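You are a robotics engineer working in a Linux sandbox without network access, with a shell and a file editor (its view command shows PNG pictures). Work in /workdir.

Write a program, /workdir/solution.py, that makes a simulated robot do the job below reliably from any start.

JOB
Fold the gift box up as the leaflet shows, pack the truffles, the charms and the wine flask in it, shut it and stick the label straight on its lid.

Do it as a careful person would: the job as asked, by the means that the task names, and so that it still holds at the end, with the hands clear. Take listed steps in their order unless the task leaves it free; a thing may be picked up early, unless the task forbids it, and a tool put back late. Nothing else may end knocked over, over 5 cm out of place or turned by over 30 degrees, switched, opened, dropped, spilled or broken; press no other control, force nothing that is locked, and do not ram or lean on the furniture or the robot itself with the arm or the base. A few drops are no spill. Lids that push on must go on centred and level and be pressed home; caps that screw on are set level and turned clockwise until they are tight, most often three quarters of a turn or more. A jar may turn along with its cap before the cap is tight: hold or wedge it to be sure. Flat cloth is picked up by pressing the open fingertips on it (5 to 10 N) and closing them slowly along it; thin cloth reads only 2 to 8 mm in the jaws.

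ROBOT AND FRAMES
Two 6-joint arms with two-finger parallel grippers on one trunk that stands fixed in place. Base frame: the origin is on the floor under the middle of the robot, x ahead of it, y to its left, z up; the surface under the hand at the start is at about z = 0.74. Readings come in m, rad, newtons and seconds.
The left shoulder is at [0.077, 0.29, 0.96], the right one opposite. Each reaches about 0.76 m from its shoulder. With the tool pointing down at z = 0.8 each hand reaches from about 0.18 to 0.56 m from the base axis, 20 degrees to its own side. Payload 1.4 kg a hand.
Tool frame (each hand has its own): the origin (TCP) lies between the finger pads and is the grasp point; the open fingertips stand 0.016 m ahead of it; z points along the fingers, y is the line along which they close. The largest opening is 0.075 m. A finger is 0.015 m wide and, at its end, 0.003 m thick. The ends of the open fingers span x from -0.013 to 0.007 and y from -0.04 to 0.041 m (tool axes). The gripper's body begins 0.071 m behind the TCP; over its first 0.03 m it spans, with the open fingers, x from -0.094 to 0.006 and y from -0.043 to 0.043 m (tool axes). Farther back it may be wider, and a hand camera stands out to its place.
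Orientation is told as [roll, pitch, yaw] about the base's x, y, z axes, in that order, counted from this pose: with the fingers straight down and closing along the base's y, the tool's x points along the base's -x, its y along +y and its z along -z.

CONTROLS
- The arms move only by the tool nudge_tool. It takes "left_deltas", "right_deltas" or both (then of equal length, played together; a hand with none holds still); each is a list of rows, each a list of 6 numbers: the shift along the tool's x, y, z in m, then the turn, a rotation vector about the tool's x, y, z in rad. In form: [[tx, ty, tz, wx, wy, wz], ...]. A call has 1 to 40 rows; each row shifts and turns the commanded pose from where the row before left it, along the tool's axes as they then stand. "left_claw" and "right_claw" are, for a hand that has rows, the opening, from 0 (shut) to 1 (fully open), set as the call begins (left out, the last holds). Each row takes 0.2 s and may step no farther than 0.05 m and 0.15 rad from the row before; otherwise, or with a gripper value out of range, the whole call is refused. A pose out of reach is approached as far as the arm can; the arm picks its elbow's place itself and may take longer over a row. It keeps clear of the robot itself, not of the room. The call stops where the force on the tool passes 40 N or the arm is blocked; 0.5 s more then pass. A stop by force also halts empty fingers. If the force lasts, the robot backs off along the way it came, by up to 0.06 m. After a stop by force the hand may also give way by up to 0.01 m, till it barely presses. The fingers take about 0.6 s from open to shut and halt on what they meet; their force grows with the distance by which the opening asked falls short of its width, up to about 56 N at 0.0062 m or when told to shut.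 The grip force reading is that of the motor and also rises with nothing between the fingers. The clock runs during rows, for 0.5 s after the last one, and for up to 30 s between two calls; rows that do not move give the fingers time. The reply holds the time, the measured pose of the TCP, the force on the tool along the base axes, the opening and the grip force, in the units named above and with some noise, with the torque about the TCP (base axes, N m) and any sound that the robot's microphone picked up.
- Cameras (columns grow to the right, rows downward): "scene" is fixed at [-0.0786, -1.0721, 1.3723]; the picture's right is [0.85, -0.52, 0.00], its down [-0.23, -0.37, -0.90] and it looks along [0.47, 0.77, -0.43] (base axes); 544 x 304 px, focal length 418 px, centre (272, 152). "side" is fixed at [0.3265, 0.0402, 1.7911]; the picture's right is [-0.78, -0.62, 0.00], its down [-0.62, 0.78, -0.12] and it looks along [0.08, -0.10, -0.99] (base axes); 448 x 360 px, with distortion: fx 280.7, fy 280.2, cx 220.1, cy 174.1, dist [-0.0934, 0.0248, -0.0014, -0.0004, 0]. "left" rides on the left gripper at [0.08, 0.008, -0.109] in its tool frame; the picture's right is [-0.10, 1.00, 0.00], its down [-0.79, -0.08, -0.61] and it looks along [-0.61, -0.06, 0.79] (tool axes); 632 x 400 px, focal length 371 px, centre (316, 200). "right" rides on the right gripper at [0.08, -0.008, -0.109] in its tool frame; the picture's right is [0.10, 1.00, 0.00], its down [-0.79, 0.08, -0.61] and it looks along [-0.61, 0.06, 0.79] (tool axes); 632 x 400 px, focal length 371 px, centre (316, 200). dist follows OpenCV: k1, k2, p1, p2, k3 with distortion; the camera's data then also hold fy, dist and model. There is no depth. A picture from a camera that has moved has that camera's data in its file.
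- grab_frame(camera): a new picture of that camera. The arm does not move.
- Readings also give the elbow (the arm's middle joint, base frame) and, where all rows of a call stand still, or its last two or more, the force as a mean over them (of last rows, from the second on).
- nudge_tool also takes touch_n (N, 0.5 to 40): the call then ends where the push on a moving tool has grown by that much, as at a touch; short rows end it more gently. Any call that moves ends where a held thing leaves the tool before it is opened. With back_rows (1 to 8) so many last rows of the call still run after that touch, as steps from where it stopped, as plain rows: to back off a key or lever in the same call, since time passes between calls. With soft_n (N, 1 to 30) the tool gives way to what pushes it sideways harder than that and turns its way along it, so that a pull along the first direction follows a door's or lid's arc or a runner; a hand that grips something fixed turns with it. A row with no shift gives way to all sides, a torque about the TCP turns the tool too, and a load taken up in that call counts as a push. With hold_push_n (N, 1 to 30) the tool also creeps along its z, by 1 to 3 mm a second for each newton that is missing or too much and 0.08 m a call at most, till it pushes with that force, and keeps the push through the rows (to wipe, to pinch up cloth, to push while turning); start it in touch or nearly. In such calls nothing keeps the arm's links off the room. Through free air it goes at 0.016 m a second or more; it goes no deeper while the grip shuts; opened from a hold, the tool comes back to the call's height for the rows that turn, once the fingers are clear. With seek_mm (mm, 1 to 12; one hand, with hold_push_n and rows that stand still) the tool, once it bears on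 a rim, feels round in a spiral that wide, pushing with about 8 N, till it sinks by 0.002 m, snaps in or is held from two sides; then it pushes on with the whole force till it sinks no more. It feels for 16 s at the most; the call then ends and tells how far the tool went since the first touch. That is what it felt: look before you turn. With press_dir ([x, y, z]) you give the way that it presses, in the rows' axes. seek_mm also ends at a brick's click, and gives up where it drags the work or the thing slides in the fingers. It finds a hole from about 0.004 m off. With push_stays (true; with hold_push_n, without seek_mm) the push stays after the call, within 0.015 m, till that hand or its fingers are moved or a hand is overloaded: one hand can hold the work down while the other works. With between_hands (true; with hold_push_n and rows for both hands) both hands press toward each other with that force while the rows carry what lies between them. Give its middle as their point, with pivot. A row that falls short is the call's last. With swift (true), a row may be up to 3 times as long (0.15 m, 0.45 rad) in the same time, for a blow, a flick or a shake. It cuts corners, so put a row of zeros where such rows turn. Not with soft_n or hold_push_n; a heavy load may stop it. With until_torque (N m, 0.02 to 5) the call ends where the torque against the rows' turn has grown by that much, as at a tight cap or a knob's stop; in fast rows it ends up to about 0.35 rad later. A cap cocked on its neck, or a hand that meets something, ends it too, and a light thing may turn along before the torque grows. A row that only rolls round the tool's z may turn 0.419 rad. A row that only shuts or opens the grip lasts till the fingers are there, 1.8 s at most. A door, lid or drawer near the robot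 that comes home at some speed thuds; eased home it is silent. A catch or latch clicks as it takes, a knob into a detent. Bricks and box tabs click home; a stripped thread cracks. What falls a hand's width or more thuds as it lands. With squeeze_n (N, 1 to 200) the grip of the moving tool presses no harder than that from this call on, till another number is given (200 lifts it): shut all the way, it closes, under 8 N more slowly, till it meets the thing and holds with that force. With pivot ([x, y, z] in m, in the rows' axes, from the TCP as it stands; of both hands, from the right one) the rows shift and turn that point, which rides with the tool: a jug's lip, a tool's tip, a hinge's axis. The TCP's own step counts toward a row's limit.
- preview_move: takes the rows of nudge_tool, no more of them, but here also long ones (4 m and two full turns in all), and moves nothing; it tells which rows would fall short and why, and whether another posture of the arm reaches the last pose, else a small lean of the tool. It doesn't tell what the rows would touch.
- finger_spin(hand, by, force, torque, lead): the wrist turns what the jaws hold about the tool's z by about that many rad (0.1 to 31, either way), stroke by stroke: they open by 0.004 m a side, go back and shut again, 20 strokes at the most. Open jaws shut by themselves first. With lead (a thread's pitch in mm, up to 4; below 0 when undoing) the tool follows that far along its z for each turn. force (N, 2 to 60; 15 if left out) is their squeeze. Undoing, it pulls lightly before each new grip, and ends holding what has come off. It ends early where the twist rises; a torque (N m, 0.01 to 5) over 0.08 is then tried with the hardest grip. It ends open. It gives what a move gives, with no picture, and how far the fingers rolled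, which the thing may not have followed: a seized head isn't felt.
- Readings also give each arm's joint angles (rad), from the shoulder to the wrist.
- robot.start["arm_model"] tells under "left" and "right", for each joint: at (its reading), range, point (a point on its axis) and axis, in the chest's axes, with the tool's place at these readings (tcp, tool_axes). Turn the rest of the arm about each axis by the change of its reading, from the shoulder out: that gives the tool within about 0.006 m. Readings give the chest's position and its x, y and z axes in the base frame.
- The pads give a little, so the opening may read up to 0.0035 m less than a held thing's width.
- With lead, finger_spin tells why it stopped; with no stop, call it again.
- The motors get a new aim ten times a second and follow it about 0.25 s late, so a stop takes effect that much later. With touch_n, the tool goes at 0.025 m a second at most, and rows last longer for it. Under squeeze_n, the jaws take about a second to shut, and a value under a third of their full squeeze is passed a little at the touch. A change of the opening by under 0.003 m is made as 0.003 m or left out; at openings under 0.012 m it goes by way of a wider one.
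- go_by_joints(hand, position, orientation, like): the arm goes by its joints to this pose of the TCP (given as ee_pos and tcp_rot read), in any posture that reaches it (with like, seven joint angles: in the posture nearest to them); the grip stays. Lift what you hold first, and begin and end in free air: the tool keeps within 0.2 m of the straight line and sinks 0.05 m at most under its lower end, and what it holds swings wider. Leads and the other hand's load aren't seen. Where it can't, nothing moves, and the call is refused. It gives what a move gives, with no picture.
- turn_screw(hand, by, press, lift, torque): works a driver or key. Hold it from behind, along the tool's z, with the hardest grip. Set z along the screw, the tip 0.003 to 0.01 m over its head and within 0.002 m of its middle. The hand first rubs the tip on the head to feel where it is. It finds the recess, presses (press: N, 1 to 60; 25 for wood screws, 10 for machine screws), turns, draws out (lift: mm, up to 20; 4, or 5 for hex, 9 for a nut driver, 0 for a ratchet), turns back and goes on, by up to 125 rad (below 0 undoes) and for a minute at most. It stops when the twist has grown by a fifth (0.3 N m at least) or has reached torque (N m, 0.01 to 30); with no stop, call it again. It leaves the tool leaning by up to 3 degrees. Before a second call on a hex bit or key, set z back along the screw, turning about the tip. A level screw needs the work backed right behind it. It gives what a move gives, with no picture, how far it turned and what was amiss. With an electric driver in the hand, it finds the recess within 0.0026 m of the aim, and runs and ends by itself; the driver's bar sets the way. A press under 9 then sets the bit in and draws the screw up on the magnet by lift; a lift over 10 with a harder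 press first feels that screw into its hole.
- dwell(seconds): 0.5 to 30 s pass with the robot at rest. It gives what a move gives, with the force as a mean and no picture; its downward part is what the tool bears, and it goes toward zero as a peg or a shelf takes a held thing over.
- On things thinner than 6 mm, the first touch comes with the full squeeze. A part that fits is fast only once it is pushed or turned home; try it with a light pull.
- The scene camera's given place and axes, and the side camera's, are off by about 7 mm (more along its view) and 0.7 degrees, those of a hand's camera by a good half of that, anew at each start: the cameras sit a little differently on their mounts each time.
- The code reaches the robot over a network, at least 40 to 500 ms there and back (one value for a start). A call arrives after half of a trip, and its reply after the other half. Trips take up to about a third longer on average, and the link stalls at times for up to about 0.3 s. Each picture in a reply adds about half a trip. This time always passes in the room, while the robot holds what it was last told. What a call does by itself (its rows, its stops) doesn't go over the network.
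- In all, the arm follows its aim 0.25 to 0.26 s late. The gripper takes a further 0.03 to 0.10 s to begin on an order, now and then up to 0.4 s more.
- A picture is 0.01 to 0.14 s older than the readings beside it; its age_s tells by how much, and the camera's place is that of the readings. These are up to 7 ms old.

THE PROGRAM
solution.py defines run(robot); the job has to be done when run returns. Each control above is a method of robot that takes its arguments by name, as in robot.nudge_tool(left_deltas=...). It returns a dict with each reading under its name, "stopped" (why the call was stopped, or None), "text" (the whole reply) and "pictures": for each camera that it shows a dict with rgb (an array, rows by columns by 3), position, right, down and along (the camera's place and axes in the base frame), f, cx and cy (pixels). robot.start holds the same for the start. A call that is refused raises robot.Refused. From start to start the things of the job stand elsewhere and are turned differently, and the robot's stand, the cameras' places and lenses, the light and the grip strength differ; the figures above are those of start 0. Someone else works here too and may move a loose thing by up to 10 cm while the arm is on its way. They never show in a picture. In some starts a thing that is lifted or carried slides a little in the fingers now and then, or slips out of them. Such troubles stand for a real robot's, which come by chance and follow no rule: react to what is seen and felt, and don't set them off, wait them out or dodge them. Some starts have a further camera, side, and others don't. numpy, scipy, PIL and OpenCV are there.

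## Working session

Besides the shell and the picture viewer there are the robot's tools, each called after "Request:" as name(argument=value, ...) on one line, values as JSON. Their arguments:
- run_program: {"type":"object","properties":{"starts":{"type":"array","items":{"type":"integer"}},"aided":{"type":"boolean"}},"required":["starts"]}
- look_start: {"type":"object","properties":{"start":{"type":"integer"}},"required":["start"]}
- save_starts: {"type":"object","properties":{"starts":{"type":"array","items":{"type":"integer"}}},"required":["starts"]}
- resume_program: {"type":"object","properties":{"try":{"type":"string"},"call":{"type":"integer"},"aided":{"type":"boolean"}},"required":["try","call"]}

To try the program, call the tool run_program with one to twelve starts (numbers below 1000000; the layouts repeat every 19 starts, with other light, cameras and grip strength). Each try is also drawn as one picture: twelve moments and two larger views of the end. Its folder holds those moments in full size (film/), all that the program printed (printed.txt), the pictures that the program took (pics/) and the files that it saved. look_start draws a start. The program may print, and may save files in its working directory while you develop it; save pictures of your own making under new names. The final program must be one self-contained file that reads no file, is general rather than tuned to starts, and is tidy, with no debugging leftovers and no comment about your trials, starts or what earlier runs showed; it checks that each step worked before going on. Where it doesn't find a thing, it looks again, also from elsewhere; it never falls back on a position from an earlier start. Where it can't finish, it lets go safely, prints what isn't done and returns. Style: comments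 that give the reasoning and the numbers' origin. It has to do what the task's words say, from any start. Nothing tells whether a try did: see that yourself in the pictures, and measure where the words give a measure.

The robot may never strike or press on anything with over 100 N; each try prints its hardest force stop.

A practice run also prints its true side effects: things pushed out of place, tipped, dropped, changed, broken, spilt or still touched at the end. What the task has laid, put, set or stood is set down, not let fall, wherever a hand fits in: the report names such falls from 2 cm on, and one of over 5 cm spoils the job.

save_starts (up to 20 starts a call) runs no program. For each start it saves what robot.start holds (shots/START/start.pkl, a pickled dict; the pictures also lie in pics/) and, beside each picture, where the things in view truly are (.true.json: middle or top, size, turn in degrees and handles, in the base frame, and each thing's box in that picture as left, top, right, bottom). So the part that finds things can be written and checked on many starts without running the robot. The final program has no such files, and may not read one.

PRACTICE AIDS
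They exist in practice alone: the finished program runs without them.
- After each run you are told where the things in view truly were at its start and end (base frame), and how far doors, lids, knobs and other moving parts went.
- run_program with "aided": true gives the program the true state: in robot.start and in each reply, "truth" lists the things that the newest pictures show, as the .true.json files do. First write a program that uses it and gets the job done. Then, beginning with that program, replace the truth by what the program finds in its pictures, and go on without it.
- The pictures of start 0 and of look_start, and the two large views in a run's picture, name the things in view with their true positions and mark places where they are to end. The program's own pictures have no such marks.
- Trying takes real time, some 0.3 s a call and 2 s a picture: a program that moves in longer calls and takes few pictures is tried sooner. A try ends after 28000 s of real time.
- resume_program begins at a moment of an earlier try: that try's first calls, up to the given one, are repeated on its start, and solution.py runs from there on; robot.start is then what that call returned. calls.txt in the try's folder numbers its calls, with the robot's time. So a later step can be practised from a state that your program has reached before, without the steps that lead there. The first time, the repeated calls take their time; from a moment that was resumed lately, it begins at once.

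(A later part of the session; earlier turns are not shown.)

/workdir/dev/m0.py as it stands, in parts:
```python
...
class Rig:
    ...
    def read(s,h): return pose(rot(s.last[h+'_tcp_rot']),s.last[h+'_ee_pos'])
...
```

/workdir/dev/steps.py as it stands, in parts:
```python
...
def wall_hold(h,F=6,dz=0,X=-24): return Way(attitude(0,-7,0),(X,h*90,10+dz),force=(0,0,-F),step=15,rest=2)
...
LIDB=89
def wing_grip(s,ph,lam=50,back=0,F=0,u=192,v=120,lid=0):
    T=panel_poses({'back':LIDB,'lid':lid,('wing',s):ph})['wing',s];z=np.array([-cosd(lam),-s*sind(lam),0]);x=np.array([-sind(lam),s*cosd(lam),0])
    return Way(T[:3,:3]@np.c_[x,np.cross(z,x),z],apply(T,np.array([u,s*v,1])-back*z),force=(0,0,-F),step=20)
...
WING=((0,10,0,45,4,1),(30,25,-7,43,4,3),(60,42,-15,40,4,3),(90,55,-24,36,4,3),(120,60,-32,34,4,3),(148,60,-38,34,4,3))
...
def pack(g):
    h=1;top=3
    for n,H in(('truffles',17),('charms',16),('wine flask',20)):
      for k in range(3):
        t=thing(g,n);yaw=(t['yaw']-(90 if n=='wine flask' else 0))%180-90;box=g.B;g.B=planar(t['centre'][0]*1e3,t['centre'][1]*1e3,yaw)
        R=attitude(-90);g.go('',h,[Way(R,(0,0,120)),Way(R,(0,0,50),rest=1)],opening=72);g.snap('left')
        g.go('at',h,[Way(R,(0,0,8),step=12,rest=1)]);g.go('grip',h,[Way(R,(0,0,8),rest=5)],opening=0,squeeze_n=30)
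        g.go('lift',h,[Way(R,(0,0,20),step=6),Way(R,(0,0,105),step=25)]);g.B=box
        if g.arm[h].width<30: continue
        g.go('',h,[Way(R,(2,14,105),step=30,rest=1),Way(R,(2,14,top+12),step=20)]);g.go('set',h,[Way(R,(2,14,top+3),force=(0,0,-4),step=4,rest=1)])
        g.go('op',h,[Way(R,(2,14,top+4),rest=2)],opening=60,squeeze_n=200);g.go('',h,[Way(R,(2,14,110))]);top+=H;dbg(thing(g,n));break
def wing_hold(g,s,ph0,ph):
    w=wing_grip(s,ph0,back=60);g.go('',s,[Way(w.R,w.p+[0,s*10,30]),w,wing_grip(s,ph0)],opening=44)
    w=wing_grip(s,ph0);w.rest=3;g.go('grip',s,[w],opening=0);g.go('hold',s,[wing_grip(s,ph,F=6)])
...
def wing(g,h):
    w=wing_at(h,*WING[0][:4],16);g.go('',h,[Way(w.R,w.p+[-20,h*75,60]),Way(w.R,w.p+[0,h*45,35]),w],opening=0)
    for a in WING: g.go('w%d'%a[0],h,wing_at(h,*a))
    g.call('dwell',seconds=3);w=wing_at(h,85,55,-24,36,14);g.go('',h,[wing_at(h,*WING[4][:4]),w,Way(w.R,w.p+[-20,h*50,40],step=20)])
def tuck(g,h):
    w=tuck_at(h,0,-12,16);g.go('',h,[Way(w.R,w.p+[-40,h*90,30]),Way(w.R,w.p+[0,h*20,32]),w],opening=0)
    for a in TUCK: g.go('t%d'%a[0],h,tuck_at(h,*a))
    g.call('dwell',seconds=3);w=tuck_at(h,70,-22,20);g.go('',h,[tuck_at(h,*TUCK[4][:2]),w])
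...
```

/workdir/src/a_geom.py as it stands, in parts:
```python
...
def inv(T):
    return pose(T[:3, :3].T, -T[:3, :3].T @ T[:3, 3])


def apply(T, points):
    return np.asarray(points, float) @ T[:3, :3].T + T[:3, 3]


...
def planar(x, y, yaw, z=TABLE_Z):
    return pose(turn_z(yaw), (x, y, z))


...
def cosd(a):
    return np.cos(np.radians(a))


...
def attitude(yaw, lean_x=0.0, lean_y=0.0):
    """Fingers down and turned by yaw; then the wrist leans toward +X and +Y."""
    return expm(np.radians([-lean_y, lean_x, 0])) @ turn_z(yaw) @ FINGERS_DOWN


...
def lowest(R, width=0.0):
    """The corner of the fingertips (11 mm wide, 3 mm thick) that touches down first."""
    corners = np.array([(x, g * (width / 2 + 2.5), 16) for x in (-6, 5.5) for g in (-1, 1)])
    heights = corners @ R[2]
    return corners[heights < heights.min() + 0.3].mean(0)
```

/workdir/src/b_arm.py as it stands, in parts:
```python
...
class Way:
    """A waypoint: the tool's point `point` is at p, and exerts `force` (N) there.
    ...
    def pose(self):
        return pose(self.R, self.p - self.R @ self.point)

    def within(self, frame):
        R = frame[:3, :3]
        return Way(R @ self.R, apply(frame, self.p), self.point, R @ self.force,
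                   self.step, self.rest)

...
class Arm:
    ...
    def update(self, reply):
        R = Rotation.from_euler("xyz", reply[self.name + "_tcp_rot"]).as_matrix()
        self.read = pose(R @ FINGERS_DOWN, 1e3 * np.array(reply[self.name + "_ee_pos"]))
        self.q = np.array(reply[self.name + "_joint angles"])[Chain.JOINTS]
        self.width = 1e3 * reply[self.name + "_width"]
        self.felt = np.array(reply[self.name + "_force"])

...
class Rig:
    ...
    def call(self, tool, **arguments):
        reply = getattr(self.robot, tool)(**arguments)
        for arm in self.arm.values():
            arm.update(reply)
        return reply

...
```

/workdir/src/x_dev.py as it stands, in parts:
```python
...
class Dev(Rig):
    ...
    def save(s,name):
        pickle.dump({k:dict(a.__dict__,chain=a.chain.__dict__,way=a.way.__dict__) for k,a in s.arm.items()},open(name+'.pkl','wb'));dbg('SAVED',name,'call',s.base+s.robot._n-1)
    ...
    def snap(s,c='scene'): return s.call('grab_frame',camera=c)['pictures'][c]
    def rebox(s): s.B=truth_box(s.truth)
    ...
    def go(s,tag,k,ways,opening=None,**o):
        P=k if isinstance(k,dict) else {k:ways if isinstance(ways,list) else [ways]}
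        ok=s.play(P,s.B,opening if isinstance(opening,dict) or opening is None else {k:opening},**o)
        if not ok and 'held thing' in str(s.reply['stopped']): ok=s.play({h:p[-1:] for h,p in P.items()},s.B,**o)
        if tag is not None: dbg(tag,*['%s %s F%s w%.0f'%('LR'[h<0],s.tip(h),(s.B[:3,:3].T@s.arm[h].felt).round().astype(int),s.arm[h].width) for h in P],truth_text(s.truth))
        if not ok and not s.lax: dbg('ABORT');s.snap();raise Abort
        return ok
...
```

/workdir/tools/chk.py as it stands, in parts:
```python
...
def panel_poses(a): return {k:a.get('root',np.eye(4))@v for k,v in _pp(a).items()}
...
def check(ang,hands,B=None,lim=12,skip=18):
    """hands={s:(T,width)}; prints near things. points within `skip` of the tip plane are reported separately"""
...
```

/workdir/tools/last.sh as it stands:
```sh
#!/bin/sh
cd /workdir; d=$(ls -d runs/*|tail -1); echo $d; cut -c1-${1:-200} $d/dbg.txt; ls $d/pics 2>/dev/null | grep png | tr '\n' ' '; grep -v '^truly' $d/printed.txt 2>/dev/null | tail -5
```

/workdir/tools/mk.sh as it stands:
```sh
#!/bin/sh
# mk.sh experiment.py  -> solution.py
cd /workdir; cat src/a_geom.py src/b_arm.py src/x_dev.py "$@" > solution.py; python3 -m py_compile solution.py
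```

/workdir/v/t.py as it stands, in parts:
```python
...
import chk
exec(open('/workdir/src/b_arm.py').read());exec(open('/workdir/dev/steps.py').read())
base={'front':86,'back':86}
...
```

```bash
cd /workdir; tools/last.sh 190 | grep -v '^ \+[LR] ' | sed -E 's/ [lr](fe|be|o|t|i)=(8[5-9]|9[0-5])//g' | tail -64
```

```text
runs/060_start7
op L [-25.3  90.3  10.2] F[-3  0  1] w26 box(328 99 742 y-1 t0) li=103 lt=76 ri=103 rt=78
lid-20 L [ 95.6  47.4 142.1] F[-5  0  0] w0 B=83 F=83 L=-19 box(329 99 741 y-1 t0) ri=103 rt=78
lid-45 L [121.3  47.5 121.4] F[-6  1  2] w0 B=83 F=83 L=-42 box(329 99 741 y-1 t0) ri=103 rt=78
lid-58 L [130.7  47.3 107.6] F[-5  0  2] w0 B=83 F=83 L=-55 box(329 99 741 y-1 t0) ri=103 rt=78
off L [ -9.6 109.0 159.1] F[1 1 0] w0 B=83 F=83 box(329 99 741 y-1 t0) li=103 lt=77 ri=103 rt=78
op R [-25.4 -90.3   9.6] F[ 1  2 -1] w26 B=83 F=83 box(329 99 741 y-1 t0) li=103 lt=77 ri=104 rt=75
   !! heard: click, click
seat L [-8.8 85.7 75.5] F[ 1 -1 23] w50 B=83 F=83 L=-30 box(329 99 742 y-1 t0) li=98 lt=82 rt=75
   !! heard: click, click
seat R [ -9.7 -84.7  72.6] F[ 2  2 17] w50 B=89 F=89 L=-29 box(329 99 742 y-1 t0) lt=83
SAVED s14 call 199
lid -29.0
grip R [  89.4 -119.2  129.2] F[0 0 0] w2 B=89 L=-29 box(329 98 742 y-1 t0)
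hold R [  83.8 -120.6  128.9] F[2 0 8] w2 B=90 L=-24 box(329 97 742 y0 t0)
at L [-0.9 -0.1  8.2] F[ 1 -1  2] w72 B=90 L=-24 box(329 97 742 y-1 t0)
grip L [-1.1 -0.4  7.4] F[-1 -1  0] w49 B=90 L=-24 box(329 97 742 y-1 t0)
lift L [ -1.4   0.2 103.3] F[ 2  1 -2] w49 B=90 L=-24 box(329 97 742 y-1 t0)
set L [ 0.4 12.6  7.2] F[-1 -2 13] w49 B=90 F=89 box(329 97 741 y-1 t0) li=97
op L [ 0.8 12.8  7.0] F[0 0 3] w60 B=89 F=89 box(330 97 743 y-1 t1) li=97
{'name': 'truffles', 'centre': [0.334, 0.111, 0.751], 'size': [0.105, 0.05, 0.017], 'yaw': 90.0, 'tilt': 0, 'foot_top_z': [0.743, 0.76]}
at L [ 0.2 -0.3  9.4] F[-1  0  2] w72 B=89 L=-23 box(337 107 743 y-8 t2) rw=-6
grip L [-0.1  0.2  7.9] F[1 1 1] w49 B=89 L=-23 box(337 107 743 y-8 t1) rw=-6
lift L [ -0.5  -0.0 103.2] F[ 0  0 -3] w49 B=89 L=-24 box(337 108 743 y-8 t1) rw=-6
   !! stopped in row 8 (left hand): the force on the tool passed its limit at 46 N (the readings are from after the stop); the commanded pose is now the measured one
ABORT
220_scene.png 229_scene.png 241_scene.png 247_left.png 257_left.png 262_scene.png 
```

```bash
cd /workdir
python3 - <<'E'
s=open('/workdir/dev/steps.py').read()
s=s.replace("""        R=attitude(-90);g.go('',h,[Way(R,(0,0,120))""","""        R=attitude(-90);via=Way(R,(-15,200,110)).within(inv(g.B)@box);g.go('',h,[via,Way(R,(0,0,110))""").replace("[Way(R,(2,14,105),step=30,rest=1)","[Way(R,(-15,200,105),step=30),Way(R,(0,60,105),step=30),Way(R,(2,14,100),step=30,rest=1)").replace("rest=2)],opening=60,squeeze_n=200);g.go('',h,[Way(R,(2,14,110))])","rest=2)],opening=57,squeeze_n=200);g.go('out',h,[Way(R,(2,14,100),step=20)])")
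open('/workdir/dev/steps.py','w').write(s)
E
cat > dev/g7.py <<'E'
def main(robot):
    g=Dev(robot,'060_start7/s14',199);s=-1;h=1
    g.go('',s,[Way(attitude(90,0,-30),(-5,-170,170))]);L=-29
    w=wing_grip(s,0,65,back=60,lid=L);g.go('',s,[Way(w.R,w.p+[0,s*10,30]),w,wing_grip(s,0,65,lid=L)],opening=44)
    w=wing_grip(s,0,65,lid=L);w.rest=3;g.go('grip',s,[w],opening=0);g.B=planar(325,30,0);g.go('carry',s,[wing_grip(s,0,65,lid=L+3)]);g.go('hold',s,[wing_grip(s,0,65,F=6,lid=L+6)]);g.snap();g.rebox()
    pack(g);g.go('',h,[Way(attitude(-60),(-20,170,160))]);g.go('fwd',s,[wing_grip(s,0,65,F=7)]);g.snap();g.rebox();g.save('s15')
    wing(g,1);g.snap();g.rebox();g.save('s16')
    wing_hold(g,1,80,55);w=wing_grip(s,0,65);w.rest=2;g.go('op',s,[w],opening=30);g.go('',s,[wing_grip(s,0,65,back=60)]);g.rebox();wing(g,-1);g.snap();g.rebox();g.save('s17');tuck(g,-1);g.snap();g.rebox();g.save('s18')
E
tools/mk.sh dev/steps.py dev/g7.py
```

```text
(no output)
```

Request:
resume_program(try="060_start7", call=199, aided=true)

```text
start 7: the program ran to its end; ended at 495 s after 71 calls; force stops 0; side effects: none; picture: runs/061_start7/film.png
truly, at the start (base frame, m): gift box middle [0.383, 0.024, 0.741], turned -70.0 degrees; truffles middle [0.388, 0.352, 0.753], turned 74.0 degrees; gift box inside top [0.387, 0.026, 0.743], turned -70.0 degrees; charms middle [0.47, 0.328, 0.753], turned 74.0 degrees; wine flask middle [0.307, 0.376, 0.755], turned 164.0 degrees; label middle [0.395, -0.358, 0.815], turned -105.0 degrees; gift box left inner wall middle [0.313, 0.218, 0.741], turned to 0.0 degrees (shut 90.0, open 0.0); gift box left wall top middle [0.326, 0.182, 0.741], turned to 0.0 degrees (shut 90.0, open 0.0); gift box left outer wall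 middle [0.339, 0.146, 0.741], turned to -0.0 degrees (shut 90.0, open 0.0); gift box front wall middle [0.297, -0.007, 0.741], turned to 0.0 degrees (shut 90.0, open 0.0); gift box right front ear middle [0.338, -0.115, 0.741], turned to -0.0 degrees (shut 90.0, open 0.0); gift box left back ear middle [0.429, 0.164, 0.741], turned to 0.0 degrees (shut 90.0, open 0.0); gift box left front ear middle [0.259, 0.101, 0.741], turned to -0.0 degrees (shut 90.0, open 0.0); gift tray middle [0.388, 0.352, 0.746], turned 74.0 degrees; gift box right outer wall middle [0.428, -0.097, 0.741], turned to -0.0 degrees (shut 90.0, open 0.0); gift box left lid wing middle [0.517, 0.189, 0.741], turned to 0.0 degrees (shut 90.0, open 0.0)
truly, at the end (base frame, m): gift box middle [0.259, 0.031, 0.741], turned -91.0 degrees; gift box inside top [0.263, 0.031, 0.743], turned -91.0 degrees; charms middle [0.261, 0.046, 0.768], turned 90.0 degrees; wine flask middle [0.26, 0.042, 0.786], turned -179.0 degrees; label middle [0.395, -0.358, 0.815], turned -105.0 degrees; gift box left lid wing middle [0.325, 0.139, 0.866], turned to 1.3 degrees (shut 90.0, open 0.0); gift box tuck flap middle [0.342, 0.03, 0.951], turned to -1.1 degrees (shut 90.0, open 0.0); gift box left inner wall middle [0.26, 0.117, 0.778], turned to 96.6 degrees (shut 90.0, open 0.0); gift box lid middle [0.325, 0.03, 0.866], turned to -12.4 degrees (shut 90.0, open 0.0); gift box back wall middle [0.315, 0.03, 0.777], turned to 91.1 degrees (shut 90.0, open 0.0); gift box right lid wing middle [0.318, -0.078, 0.867], turned to 11.0 degrees (shut 90.0, open 0.0); gift box front wall middle [0.202, 0.032, 0.777], turned to 89.6 degrees (shut 90.0, open 0.0); gift box right wall top middle [0.258, -0.059, 0.813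], turned to 89.8 degrees (shut 90.0, open 0.0); gift box right outer wall middle [0.257, -0.062, 0.777], turned to 89.6 degrees (shut 90.0, open 0.0); gift tray middle [0.388, 0.352, 0.746], turned 74.0 degrees
truly, parts that move: gift box left inner wall turns from 90 (shut) to 0 (open) degrees: 0 at the start, 0 to 103.8 on the way, 96.6 at the end; gift box left wall top turns from 90 (shut) to 0 (open) degrees: 0 at the start, 0 to 82.8 on the way, 82.8 at the end; gift box left outer wall turns from 90 (shut) to 0 (open) degrees: -0 at the start, -0 to 90 on the way, 89.6 at the end; gift box front wall turns from 90 (shut) to 0 (open) degrees: 0 at the start, 0 to 89.6 on the way, 89.6 at the end; gift box right front ear turns from 90 (shut) to 0 (open) degrees: -0 at the start, -0 to 89.6 on the way, 89.5 at the end; gift box left back ear turns from 90 (shut) to 0 (open) degrees: 0 at the start, 0 to 89.6 on the way, 89.5 at the end; gift box left front ear turns from 90 (shut) to 0 (open) degrees: -0 at the start, -0 to 89.6 on the way, 89.5 at the end; gift box right outer wall turns from 90 (shut) to 0 (open) degrees: -0 at the start, -0 to 90.1 on the way, 89.6 at the end
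```

```bash
cd /workdir; tools/last.sh 190 | grep -v '^ \+[LR] \|^at\|^grip\|^lift' | sed -E 's/ [lr](fe|be|o|t|i)=(8[0-9]|9[0-9])//g' | tail -64
```

```text
runs/061_start7
carry R [  85.8 -118.7  130.6] F[-4  2  0] w2 B=89 L=-26 box(327 30 742 y0 t0)
hold R [  84.0 -121.0  128.7] F[1 0 5] w2 B=90 L=-24 box(327 30 742 y0 t0)
set L [-0.0 14.0 13.2] F[-2  0 22] w49 B=90 F=89 box(328 30 741 y0 t0)
op L [ 0.5 14.7  7.2] F[0 0 1] w57 B=90 F=89 box(328 30 742 y0 t0)
out L [ 1.5 14.8 99.2] F[0 1 0] w57 B=90 F=89 L=-24 box(328 30 742 y0 t0)
{'name': 'truffles', 'centre': [0.331, 0.045, 0.751], 'size': [0.105, 0.05, 0.017], 'yaw': 90.0, 'tilt': 0, 'foot_top_z': [0.743, 0.76]}
set L [ 0.9 13.9 26.8] F[ 0 -1 14] w48 B=90 F=89 box(328 30 741 y-1 t0)
op L [ 2.2 13.8 24.3] F[-1  1  0] w57 B=90 F=89 box(328 30 741 y-1 t0)
out L [ 2.5 15.2 99.6] F[-4  3  0] w57 B=90 F=89 L=-24 box(328 30 741 y-1 t0)
{'name': 'charms', 'centre': [0.331, 0.046, 0.768], 'size': [0.08, 0.05, 0.016], 'yaw': 90.0, 'tilt': 0, 'foot_top_z': [0.76, 0.776]}
set L [ 0.7 12.2 40.5] F[-3  1  8] w46 B=90 F=90 L=-24 box(328 30 741 y-1 t0)
op L [ 0.9 14.3 40.1] F[0 0 0] w57 B=90 F=90 L=-24 box(328 30 741 y-1 t0)
out L [ 1.7 13.4 99.0] F[ 1  0 -1] w57 B=90 F=90 L=-24 box(328 30 741 y-1 t0)
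{'name': 'wine flask', 'centre': [0.33, 0.042, 0.786], 'size': [0.046, 0.1, 0.02], 'yaw': -180.0, 'tilt': 0, 'foot_top_z': [0.776, 0.796]}
fwd R [  55.5 -120.8  134.6] F[ 4 -1  8] w2 L=-4 box(329 31 742 y-1 t1)
SAVED s15 call 235
w0 L [ 60.7 130.2 135.7] F[ 3  0 -2] w0 B=91 L=-4 box(329 31 742 y-1 t1) lw=2
w30 L [ 31.7 123.0 138.1] F[ 4  1 -1] w0 B=91 L=-3 box(318 24 743 y6 t1) lw=5 rw=6
w60 L [ 14.1 106.2 139.9] F[2 1 1] w0 B=91 L=-3 box(309 17 743 y12 t1) lw=8 rw=12
w90 L [ 10.3  82.6 142.6] F[ 2  1 -1] w0 B=90 L=-2 box(301 8 744 y19 t1) lw=6 rw=18
w120 L [ 20.3  58.5 145.2] F[0 5 4] w0 B=90 box(296 2 744 y23 t1) lw=4 rw=23
w148 L [ 36.4  45.0 143.8] F[-6 11  9] w0 B=90 box(298 -2 743 y24 t1) lw=4 rw=24
SAVED s16 call 245
hold L [ 18.7 117.9 122.2] F[ 0  1 -1] w0 B=90 box(304 5 743 y19 t1) rw=19
op R [  57.6 -119.4  137.0] F[-2  0  0] w30 B=90 L=-10 box(305 6 741 y19 t0) rw=11
w0 R [  60.6 -128.8  136.8] F[ 4 -2  0] w0 B=90 L=-10 box(305 6 741 y19 t0) rw=12
w30 R [  30.4 -120.9  139.5] F[ 5 -1 -2] w0 L=-8 box(291 3 741 y10 t0) rw=12
w60 R [  13.4 -103.6  141.8] F[ 3 -2 -1] w0 L=-6 box(280 6 742 y5 t0) rw=12
w90 R [  8.6 -81.0 142.7] F[-1 -1  0] w0 B=91 L=-3 box(271 9 741 y1 t0) rw=12
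w120 R [ 18.1 -57.6 145.2] F[ 2 -1  2] w0 B=91 L=-4 box(262 21 741 y-1 t0) rw=12
w148 R [ 37.6 -42.4 147.1] F[ 0 -2  3] w0 B=91 F=90 L=-6 box(259 31 741 y0 t0) rw=11
SAVED s17 call 260
t0 R [ 62.6 -19.6 227.3] F[1 2 1] w0 B=91 F=90 L=-12 box(259 31 741 y-1 t0) rw=11
t25 R [ 27.0 -24.6 222.3] F[3 1 1] w0 B=91 F=90 L=-12 box(259 31 741 y-1 t0) rw=11
t50 R [ 12.6 -27.0 209.6] F[2 2 0] w0 B=91 F=90 L=-12 box(259 31 741 y-1 t0) rw=11
t80 R [  6.6 -27.7 187.3] F[2 1 1] w0 B=91 F=90 L=-12 box(259 31 741 y-1 t0) rw=11
t110 R [ 13.6 -27.8 166.7] F[1 1 0] w0 B=91 F=90 L=-12 box(259 31 741 y-1 t0) rw=11
t146 R [ 34.8 -24.7 148.3] F[-1 -4  0] w0 B=91 L=-12 box(259 31 741 y-1 t0) rw=11
SAVED s18 call 270
242_scene.png 248_scene.png 250_left.png 260_left.png 269_left.png 280_scene.png 290_scene.png 306_scene.png 316_scene.png 
```

```bash
cd /workdir
cat >> dev/steps.py <<'E'
def seat(g,h,F=18):
    R=attitude(-55*h,-8,h*10);lo=lowest(R)
    g.go('',h,[Way(R,(-12,h*87,100),lo),Way(R,(-12,h*87,82),lo,rest=1)],opening=0)
    g.go('seat',h,[Way(R,(-12,h*87,75),lo,force=(0,0,-F),step=3,rest=3)]);g.go('',h,[Way(R,(-12,h*87,110),lo)])
def wing_at(h,ph,yaw,lx,ly,gap=4,F=0):
    T=panel_poses({'back':LIDB,'lid':8*cosd(ph)*F/3,('wing',h):ph})['wing',h];return Way(attitude(h*yaw,lx,h*ly),apply(T,(188,h*130,-gap)),force=F*T[:3,2],step=9)
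def hold3(h,F=8,dz=0): return Way(attitude(-90*h,0,h*38),(-57,h*42,48+dz),force=(0,0,-F),step=15)
def take_front(g,h,F=14):
    w=hold3(h,0);up=-w.R[:,2]
    g.go('',h,[Way(w.R,w.p+up*70+[-10,h*20,30]),Way(w.R,w.p+up*50),w],opening=30)
    g.go('grip',h,[Way(w.R,w.p,rest=3)],opening=0);g.go('hold',h,[hold3(h,F)])
def leave_front(g,h):
    w=hold3(h,0);up=-w.R[:,2];g.go('op',h,[w,Way(w.R,w.p,rest=1)]);g.go('',h,[Way(w.R,w.p,rest=1),Way(w.R,w.p+up*55,step=15),Way(w.R,w.p+up*90+[-20,h*50,20])],opening=26)
def tuck_grip(h,lid,t,back=0,F=0,r=30):
    T=panel_poses({'back':LIDB,'lid':lid,'tuck':t})['tuck'];z=np.array([-1,0,0.]);x=np.array([0,h,0.]);n=panel_poses({'back':LIDB,'lid':lid})['lid'][:3,2]
    return Way(T[:3,:3]@np.c_[x,np.cross(z,x),z],apply(T,(237+r+back,h*38,1.5)),force=-F*n,step=12)
def tuck2(g,h,lid=-76,t=124):
    w=tuck_grip(h,0,14,45);g.go('',h,[Way(w.R,w.p+[-40,h*90,0]),w,tuck_grip(h,-3,17)],opening=50)
    w=tuck_grip(h,-3,17);w.rest=3;g.go('grip',h,[w],opening=0)
    for k in(.25,.5,.75,1): g.go('t',h,[tuck_grip(h,lid*k,17+(t-17)*k,F=4.5)])
    g.call('dwell',seconds=2);g.snap()
    w=tuck_grip(h,-42,66);g.go('rel',h,[w]);w.rest=2;g.go('op',h,[w],opening=40);w=tuck_grip(h,-42,66,50);g.go('',h,[w,Way(w.R,w.p+[-60,h*80,0])])
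E
cat > v/t.py <<'E'
import sys;sys.path.insert(0,'/workdir/tools')
from chk import *
exec(open('/workdir/src/b_arm.py').read());exec(open('/workdir/dev/steps.py').read())
base={'front':89,'back':89}
for s in(1,-1): base.update({('front ear',s):90,('back ear',s):90,('outer',s):90,('top',s):90,('inner',s):90})
for B in(planar(310,30,0),planar(310,-100,0)):
  print()
  for a in WING[::5]: print('wr',a[0],check({**base,('wing',-1):a[0]},{-1:(wing_at(-1,*a).pose(),0),1:(wall_hold(1).pose(),8)},B,4))
  for a in WING[::5]: print('wl',a[0],check({**base,('wing',1):a[0],('wing',-1):83},{1:(wing_at(1,*a).pose(),0),-1:(hold3(-1).pose(),2)},B,4))
  for l,t,b in((0,14,45),(-3,17,0),(-19,44,0),(-38,70,0),(-76,124,0),(-42,66,50)): print('t',l,t,check({**base,('wing',-1):82,('wing',1):82,'tuck':t,'lid':l},{1:(tuck_grip(1,l,t,b).pose(),2),-1:(hold3(-1).pose(),2)},B,4))
E
python3 v/t.py | sed -E 's/(outer|inner|top|frontE|backE)[LR]:[^ ]*//g'
```

```text
wr 0 R wingR:0@3,7,-3 | L shelf:6 lid:0@-91,-19,-53   wingL:0@-91,19,-53    | hands:168 ctl:141
wr 148 R (wingR:0) | L shelf:6 lid:0@-91,-19,-53   wingL:0@-91,19,-53    | hands:83 ctl:68
wl 0 L wingL:0@3,-7,-3 | R front:0@1,1,-15 | hands:156 ctl:198
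wl 148 L (wingL:0) | R front:0@1,1,-15 | hands:57 ctl:103
t 0 14 L  | R front:0@1,1,-15 | hands:73 ctl:9
t -3 17 L tuck:0@-28,1,-10 | R front:0@1,1,-15 | hands:59 ctl:-1
t -19 44 L tuck:0@-28,1,-10 | R front:0@1,1,-15 | hands:54 ctl:5
t -38 70 L tuck:0@-1,1,-3 | R front:0@1,1,-15 | hands:50 ctl:20
t -76 124 L tuck:0@-28,1,-10 | R front:0@1,1,-15 | hands:23 ctl:3
t -42 66 L  | R front:0@1,1,-15 | hands:81 ctl:23

wr 0 R wingR:0@3,7,-3 | L shelf:6 lid:0@-91,-19,-53   wingL:0@-91,19,-53    | hands:168 ctl:132
wr 148 R (wingR:0) | L shelf:6 lid:0@-91,-19,-53   wingL:0@-91,19,-53    | hands:83 ctl:55
wl 0 L wingL:0@3,-7,-3 | R front:0@1,1,-15 | hands:156 ctl:203
wl 148 L (wingL:0) | R front:0@1,1,-15 | hands:57 ctl:118
t 0 14 L REACH e73 j4:0 | R front:0@1,1,-15 | hands:56 ctl:21
t -3 17 L REACH e66 j4:0 tuck:0@-28,1,-10 | R front:0@1,1,-15 | hands:56 ctl:7
t -19 44 L tuck:0@-28,1,-10 | R front:0@1,1,-15 | hands:54 ctl:9
t -38 70 L tuck:0@-1,1,-3 | R front:0@1,1,-15 | hands:50 ctl:18
t -76 124 L tuck:0@-28,1,-10 | R front:0@1,1,-15 | hands:23 ctl:-1
t -42 66 L REACH e18 j4:0 | R front:0@1,1,-15 | hands:78 ctl:26
```

```bash
cd /workdir; ls; wc -l src/* dev/* tools/*
```

```text
__pycache__
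dev
pics
runs
shots
solution.py
src
start0
tools
v
    159 src/a_geom.py
    150 src/b_arm.py
     66 src/x_dev.py
      0 dev/__pycache__
     24 dev/e1.py
     17 dev/e2.py
     16 dev/e3.py
     17 dev/e4.py
     22 dev/e5.py
     22 dev/e6.py
     24 dev/e7.py
     24 dev/e8.py
     18 dev/e9.py
     20 dev/f1.py
     10 dev/f2.py
     25 dev/f3.py
     14 dev/f4.py
     17 dev/f5.py
     21 dev/f6.py
      5 dev/g1.py
     17 dev/g2.py
      4 dev/g3.py
      3 dev/g4.py
      5 dev/g5.py
     10 dev/g6.py
      8 dev/g7.py
     33 dev/k0.py
     30 dev/m0.py
     65 dev/m1.py
     16 dev/m2.py
    182 dev/steps.py
      0 tools/__pycache__
     22 tools/cal1.py
     45 tools/cal2.py
     44 tools/cal3.py
     18 tools/cal4.py
     71 tools/chk.py
     38 tools/fit0.py
      1 tools/half.json
     22 tools/kin.py
      2 tools/last.sh
     21 tools/layouts.py
      3 tools/mk.sh
      7 tools/mkstate.py
     17 tools/mont.py
     22 tools/mos.py
     14 tools/rect.py
     25 tools/selfcol.py
     30 tools/tips.py
      7 tools/up.py
   1453 total
wc: tools/__pycache__: Is a directory
```

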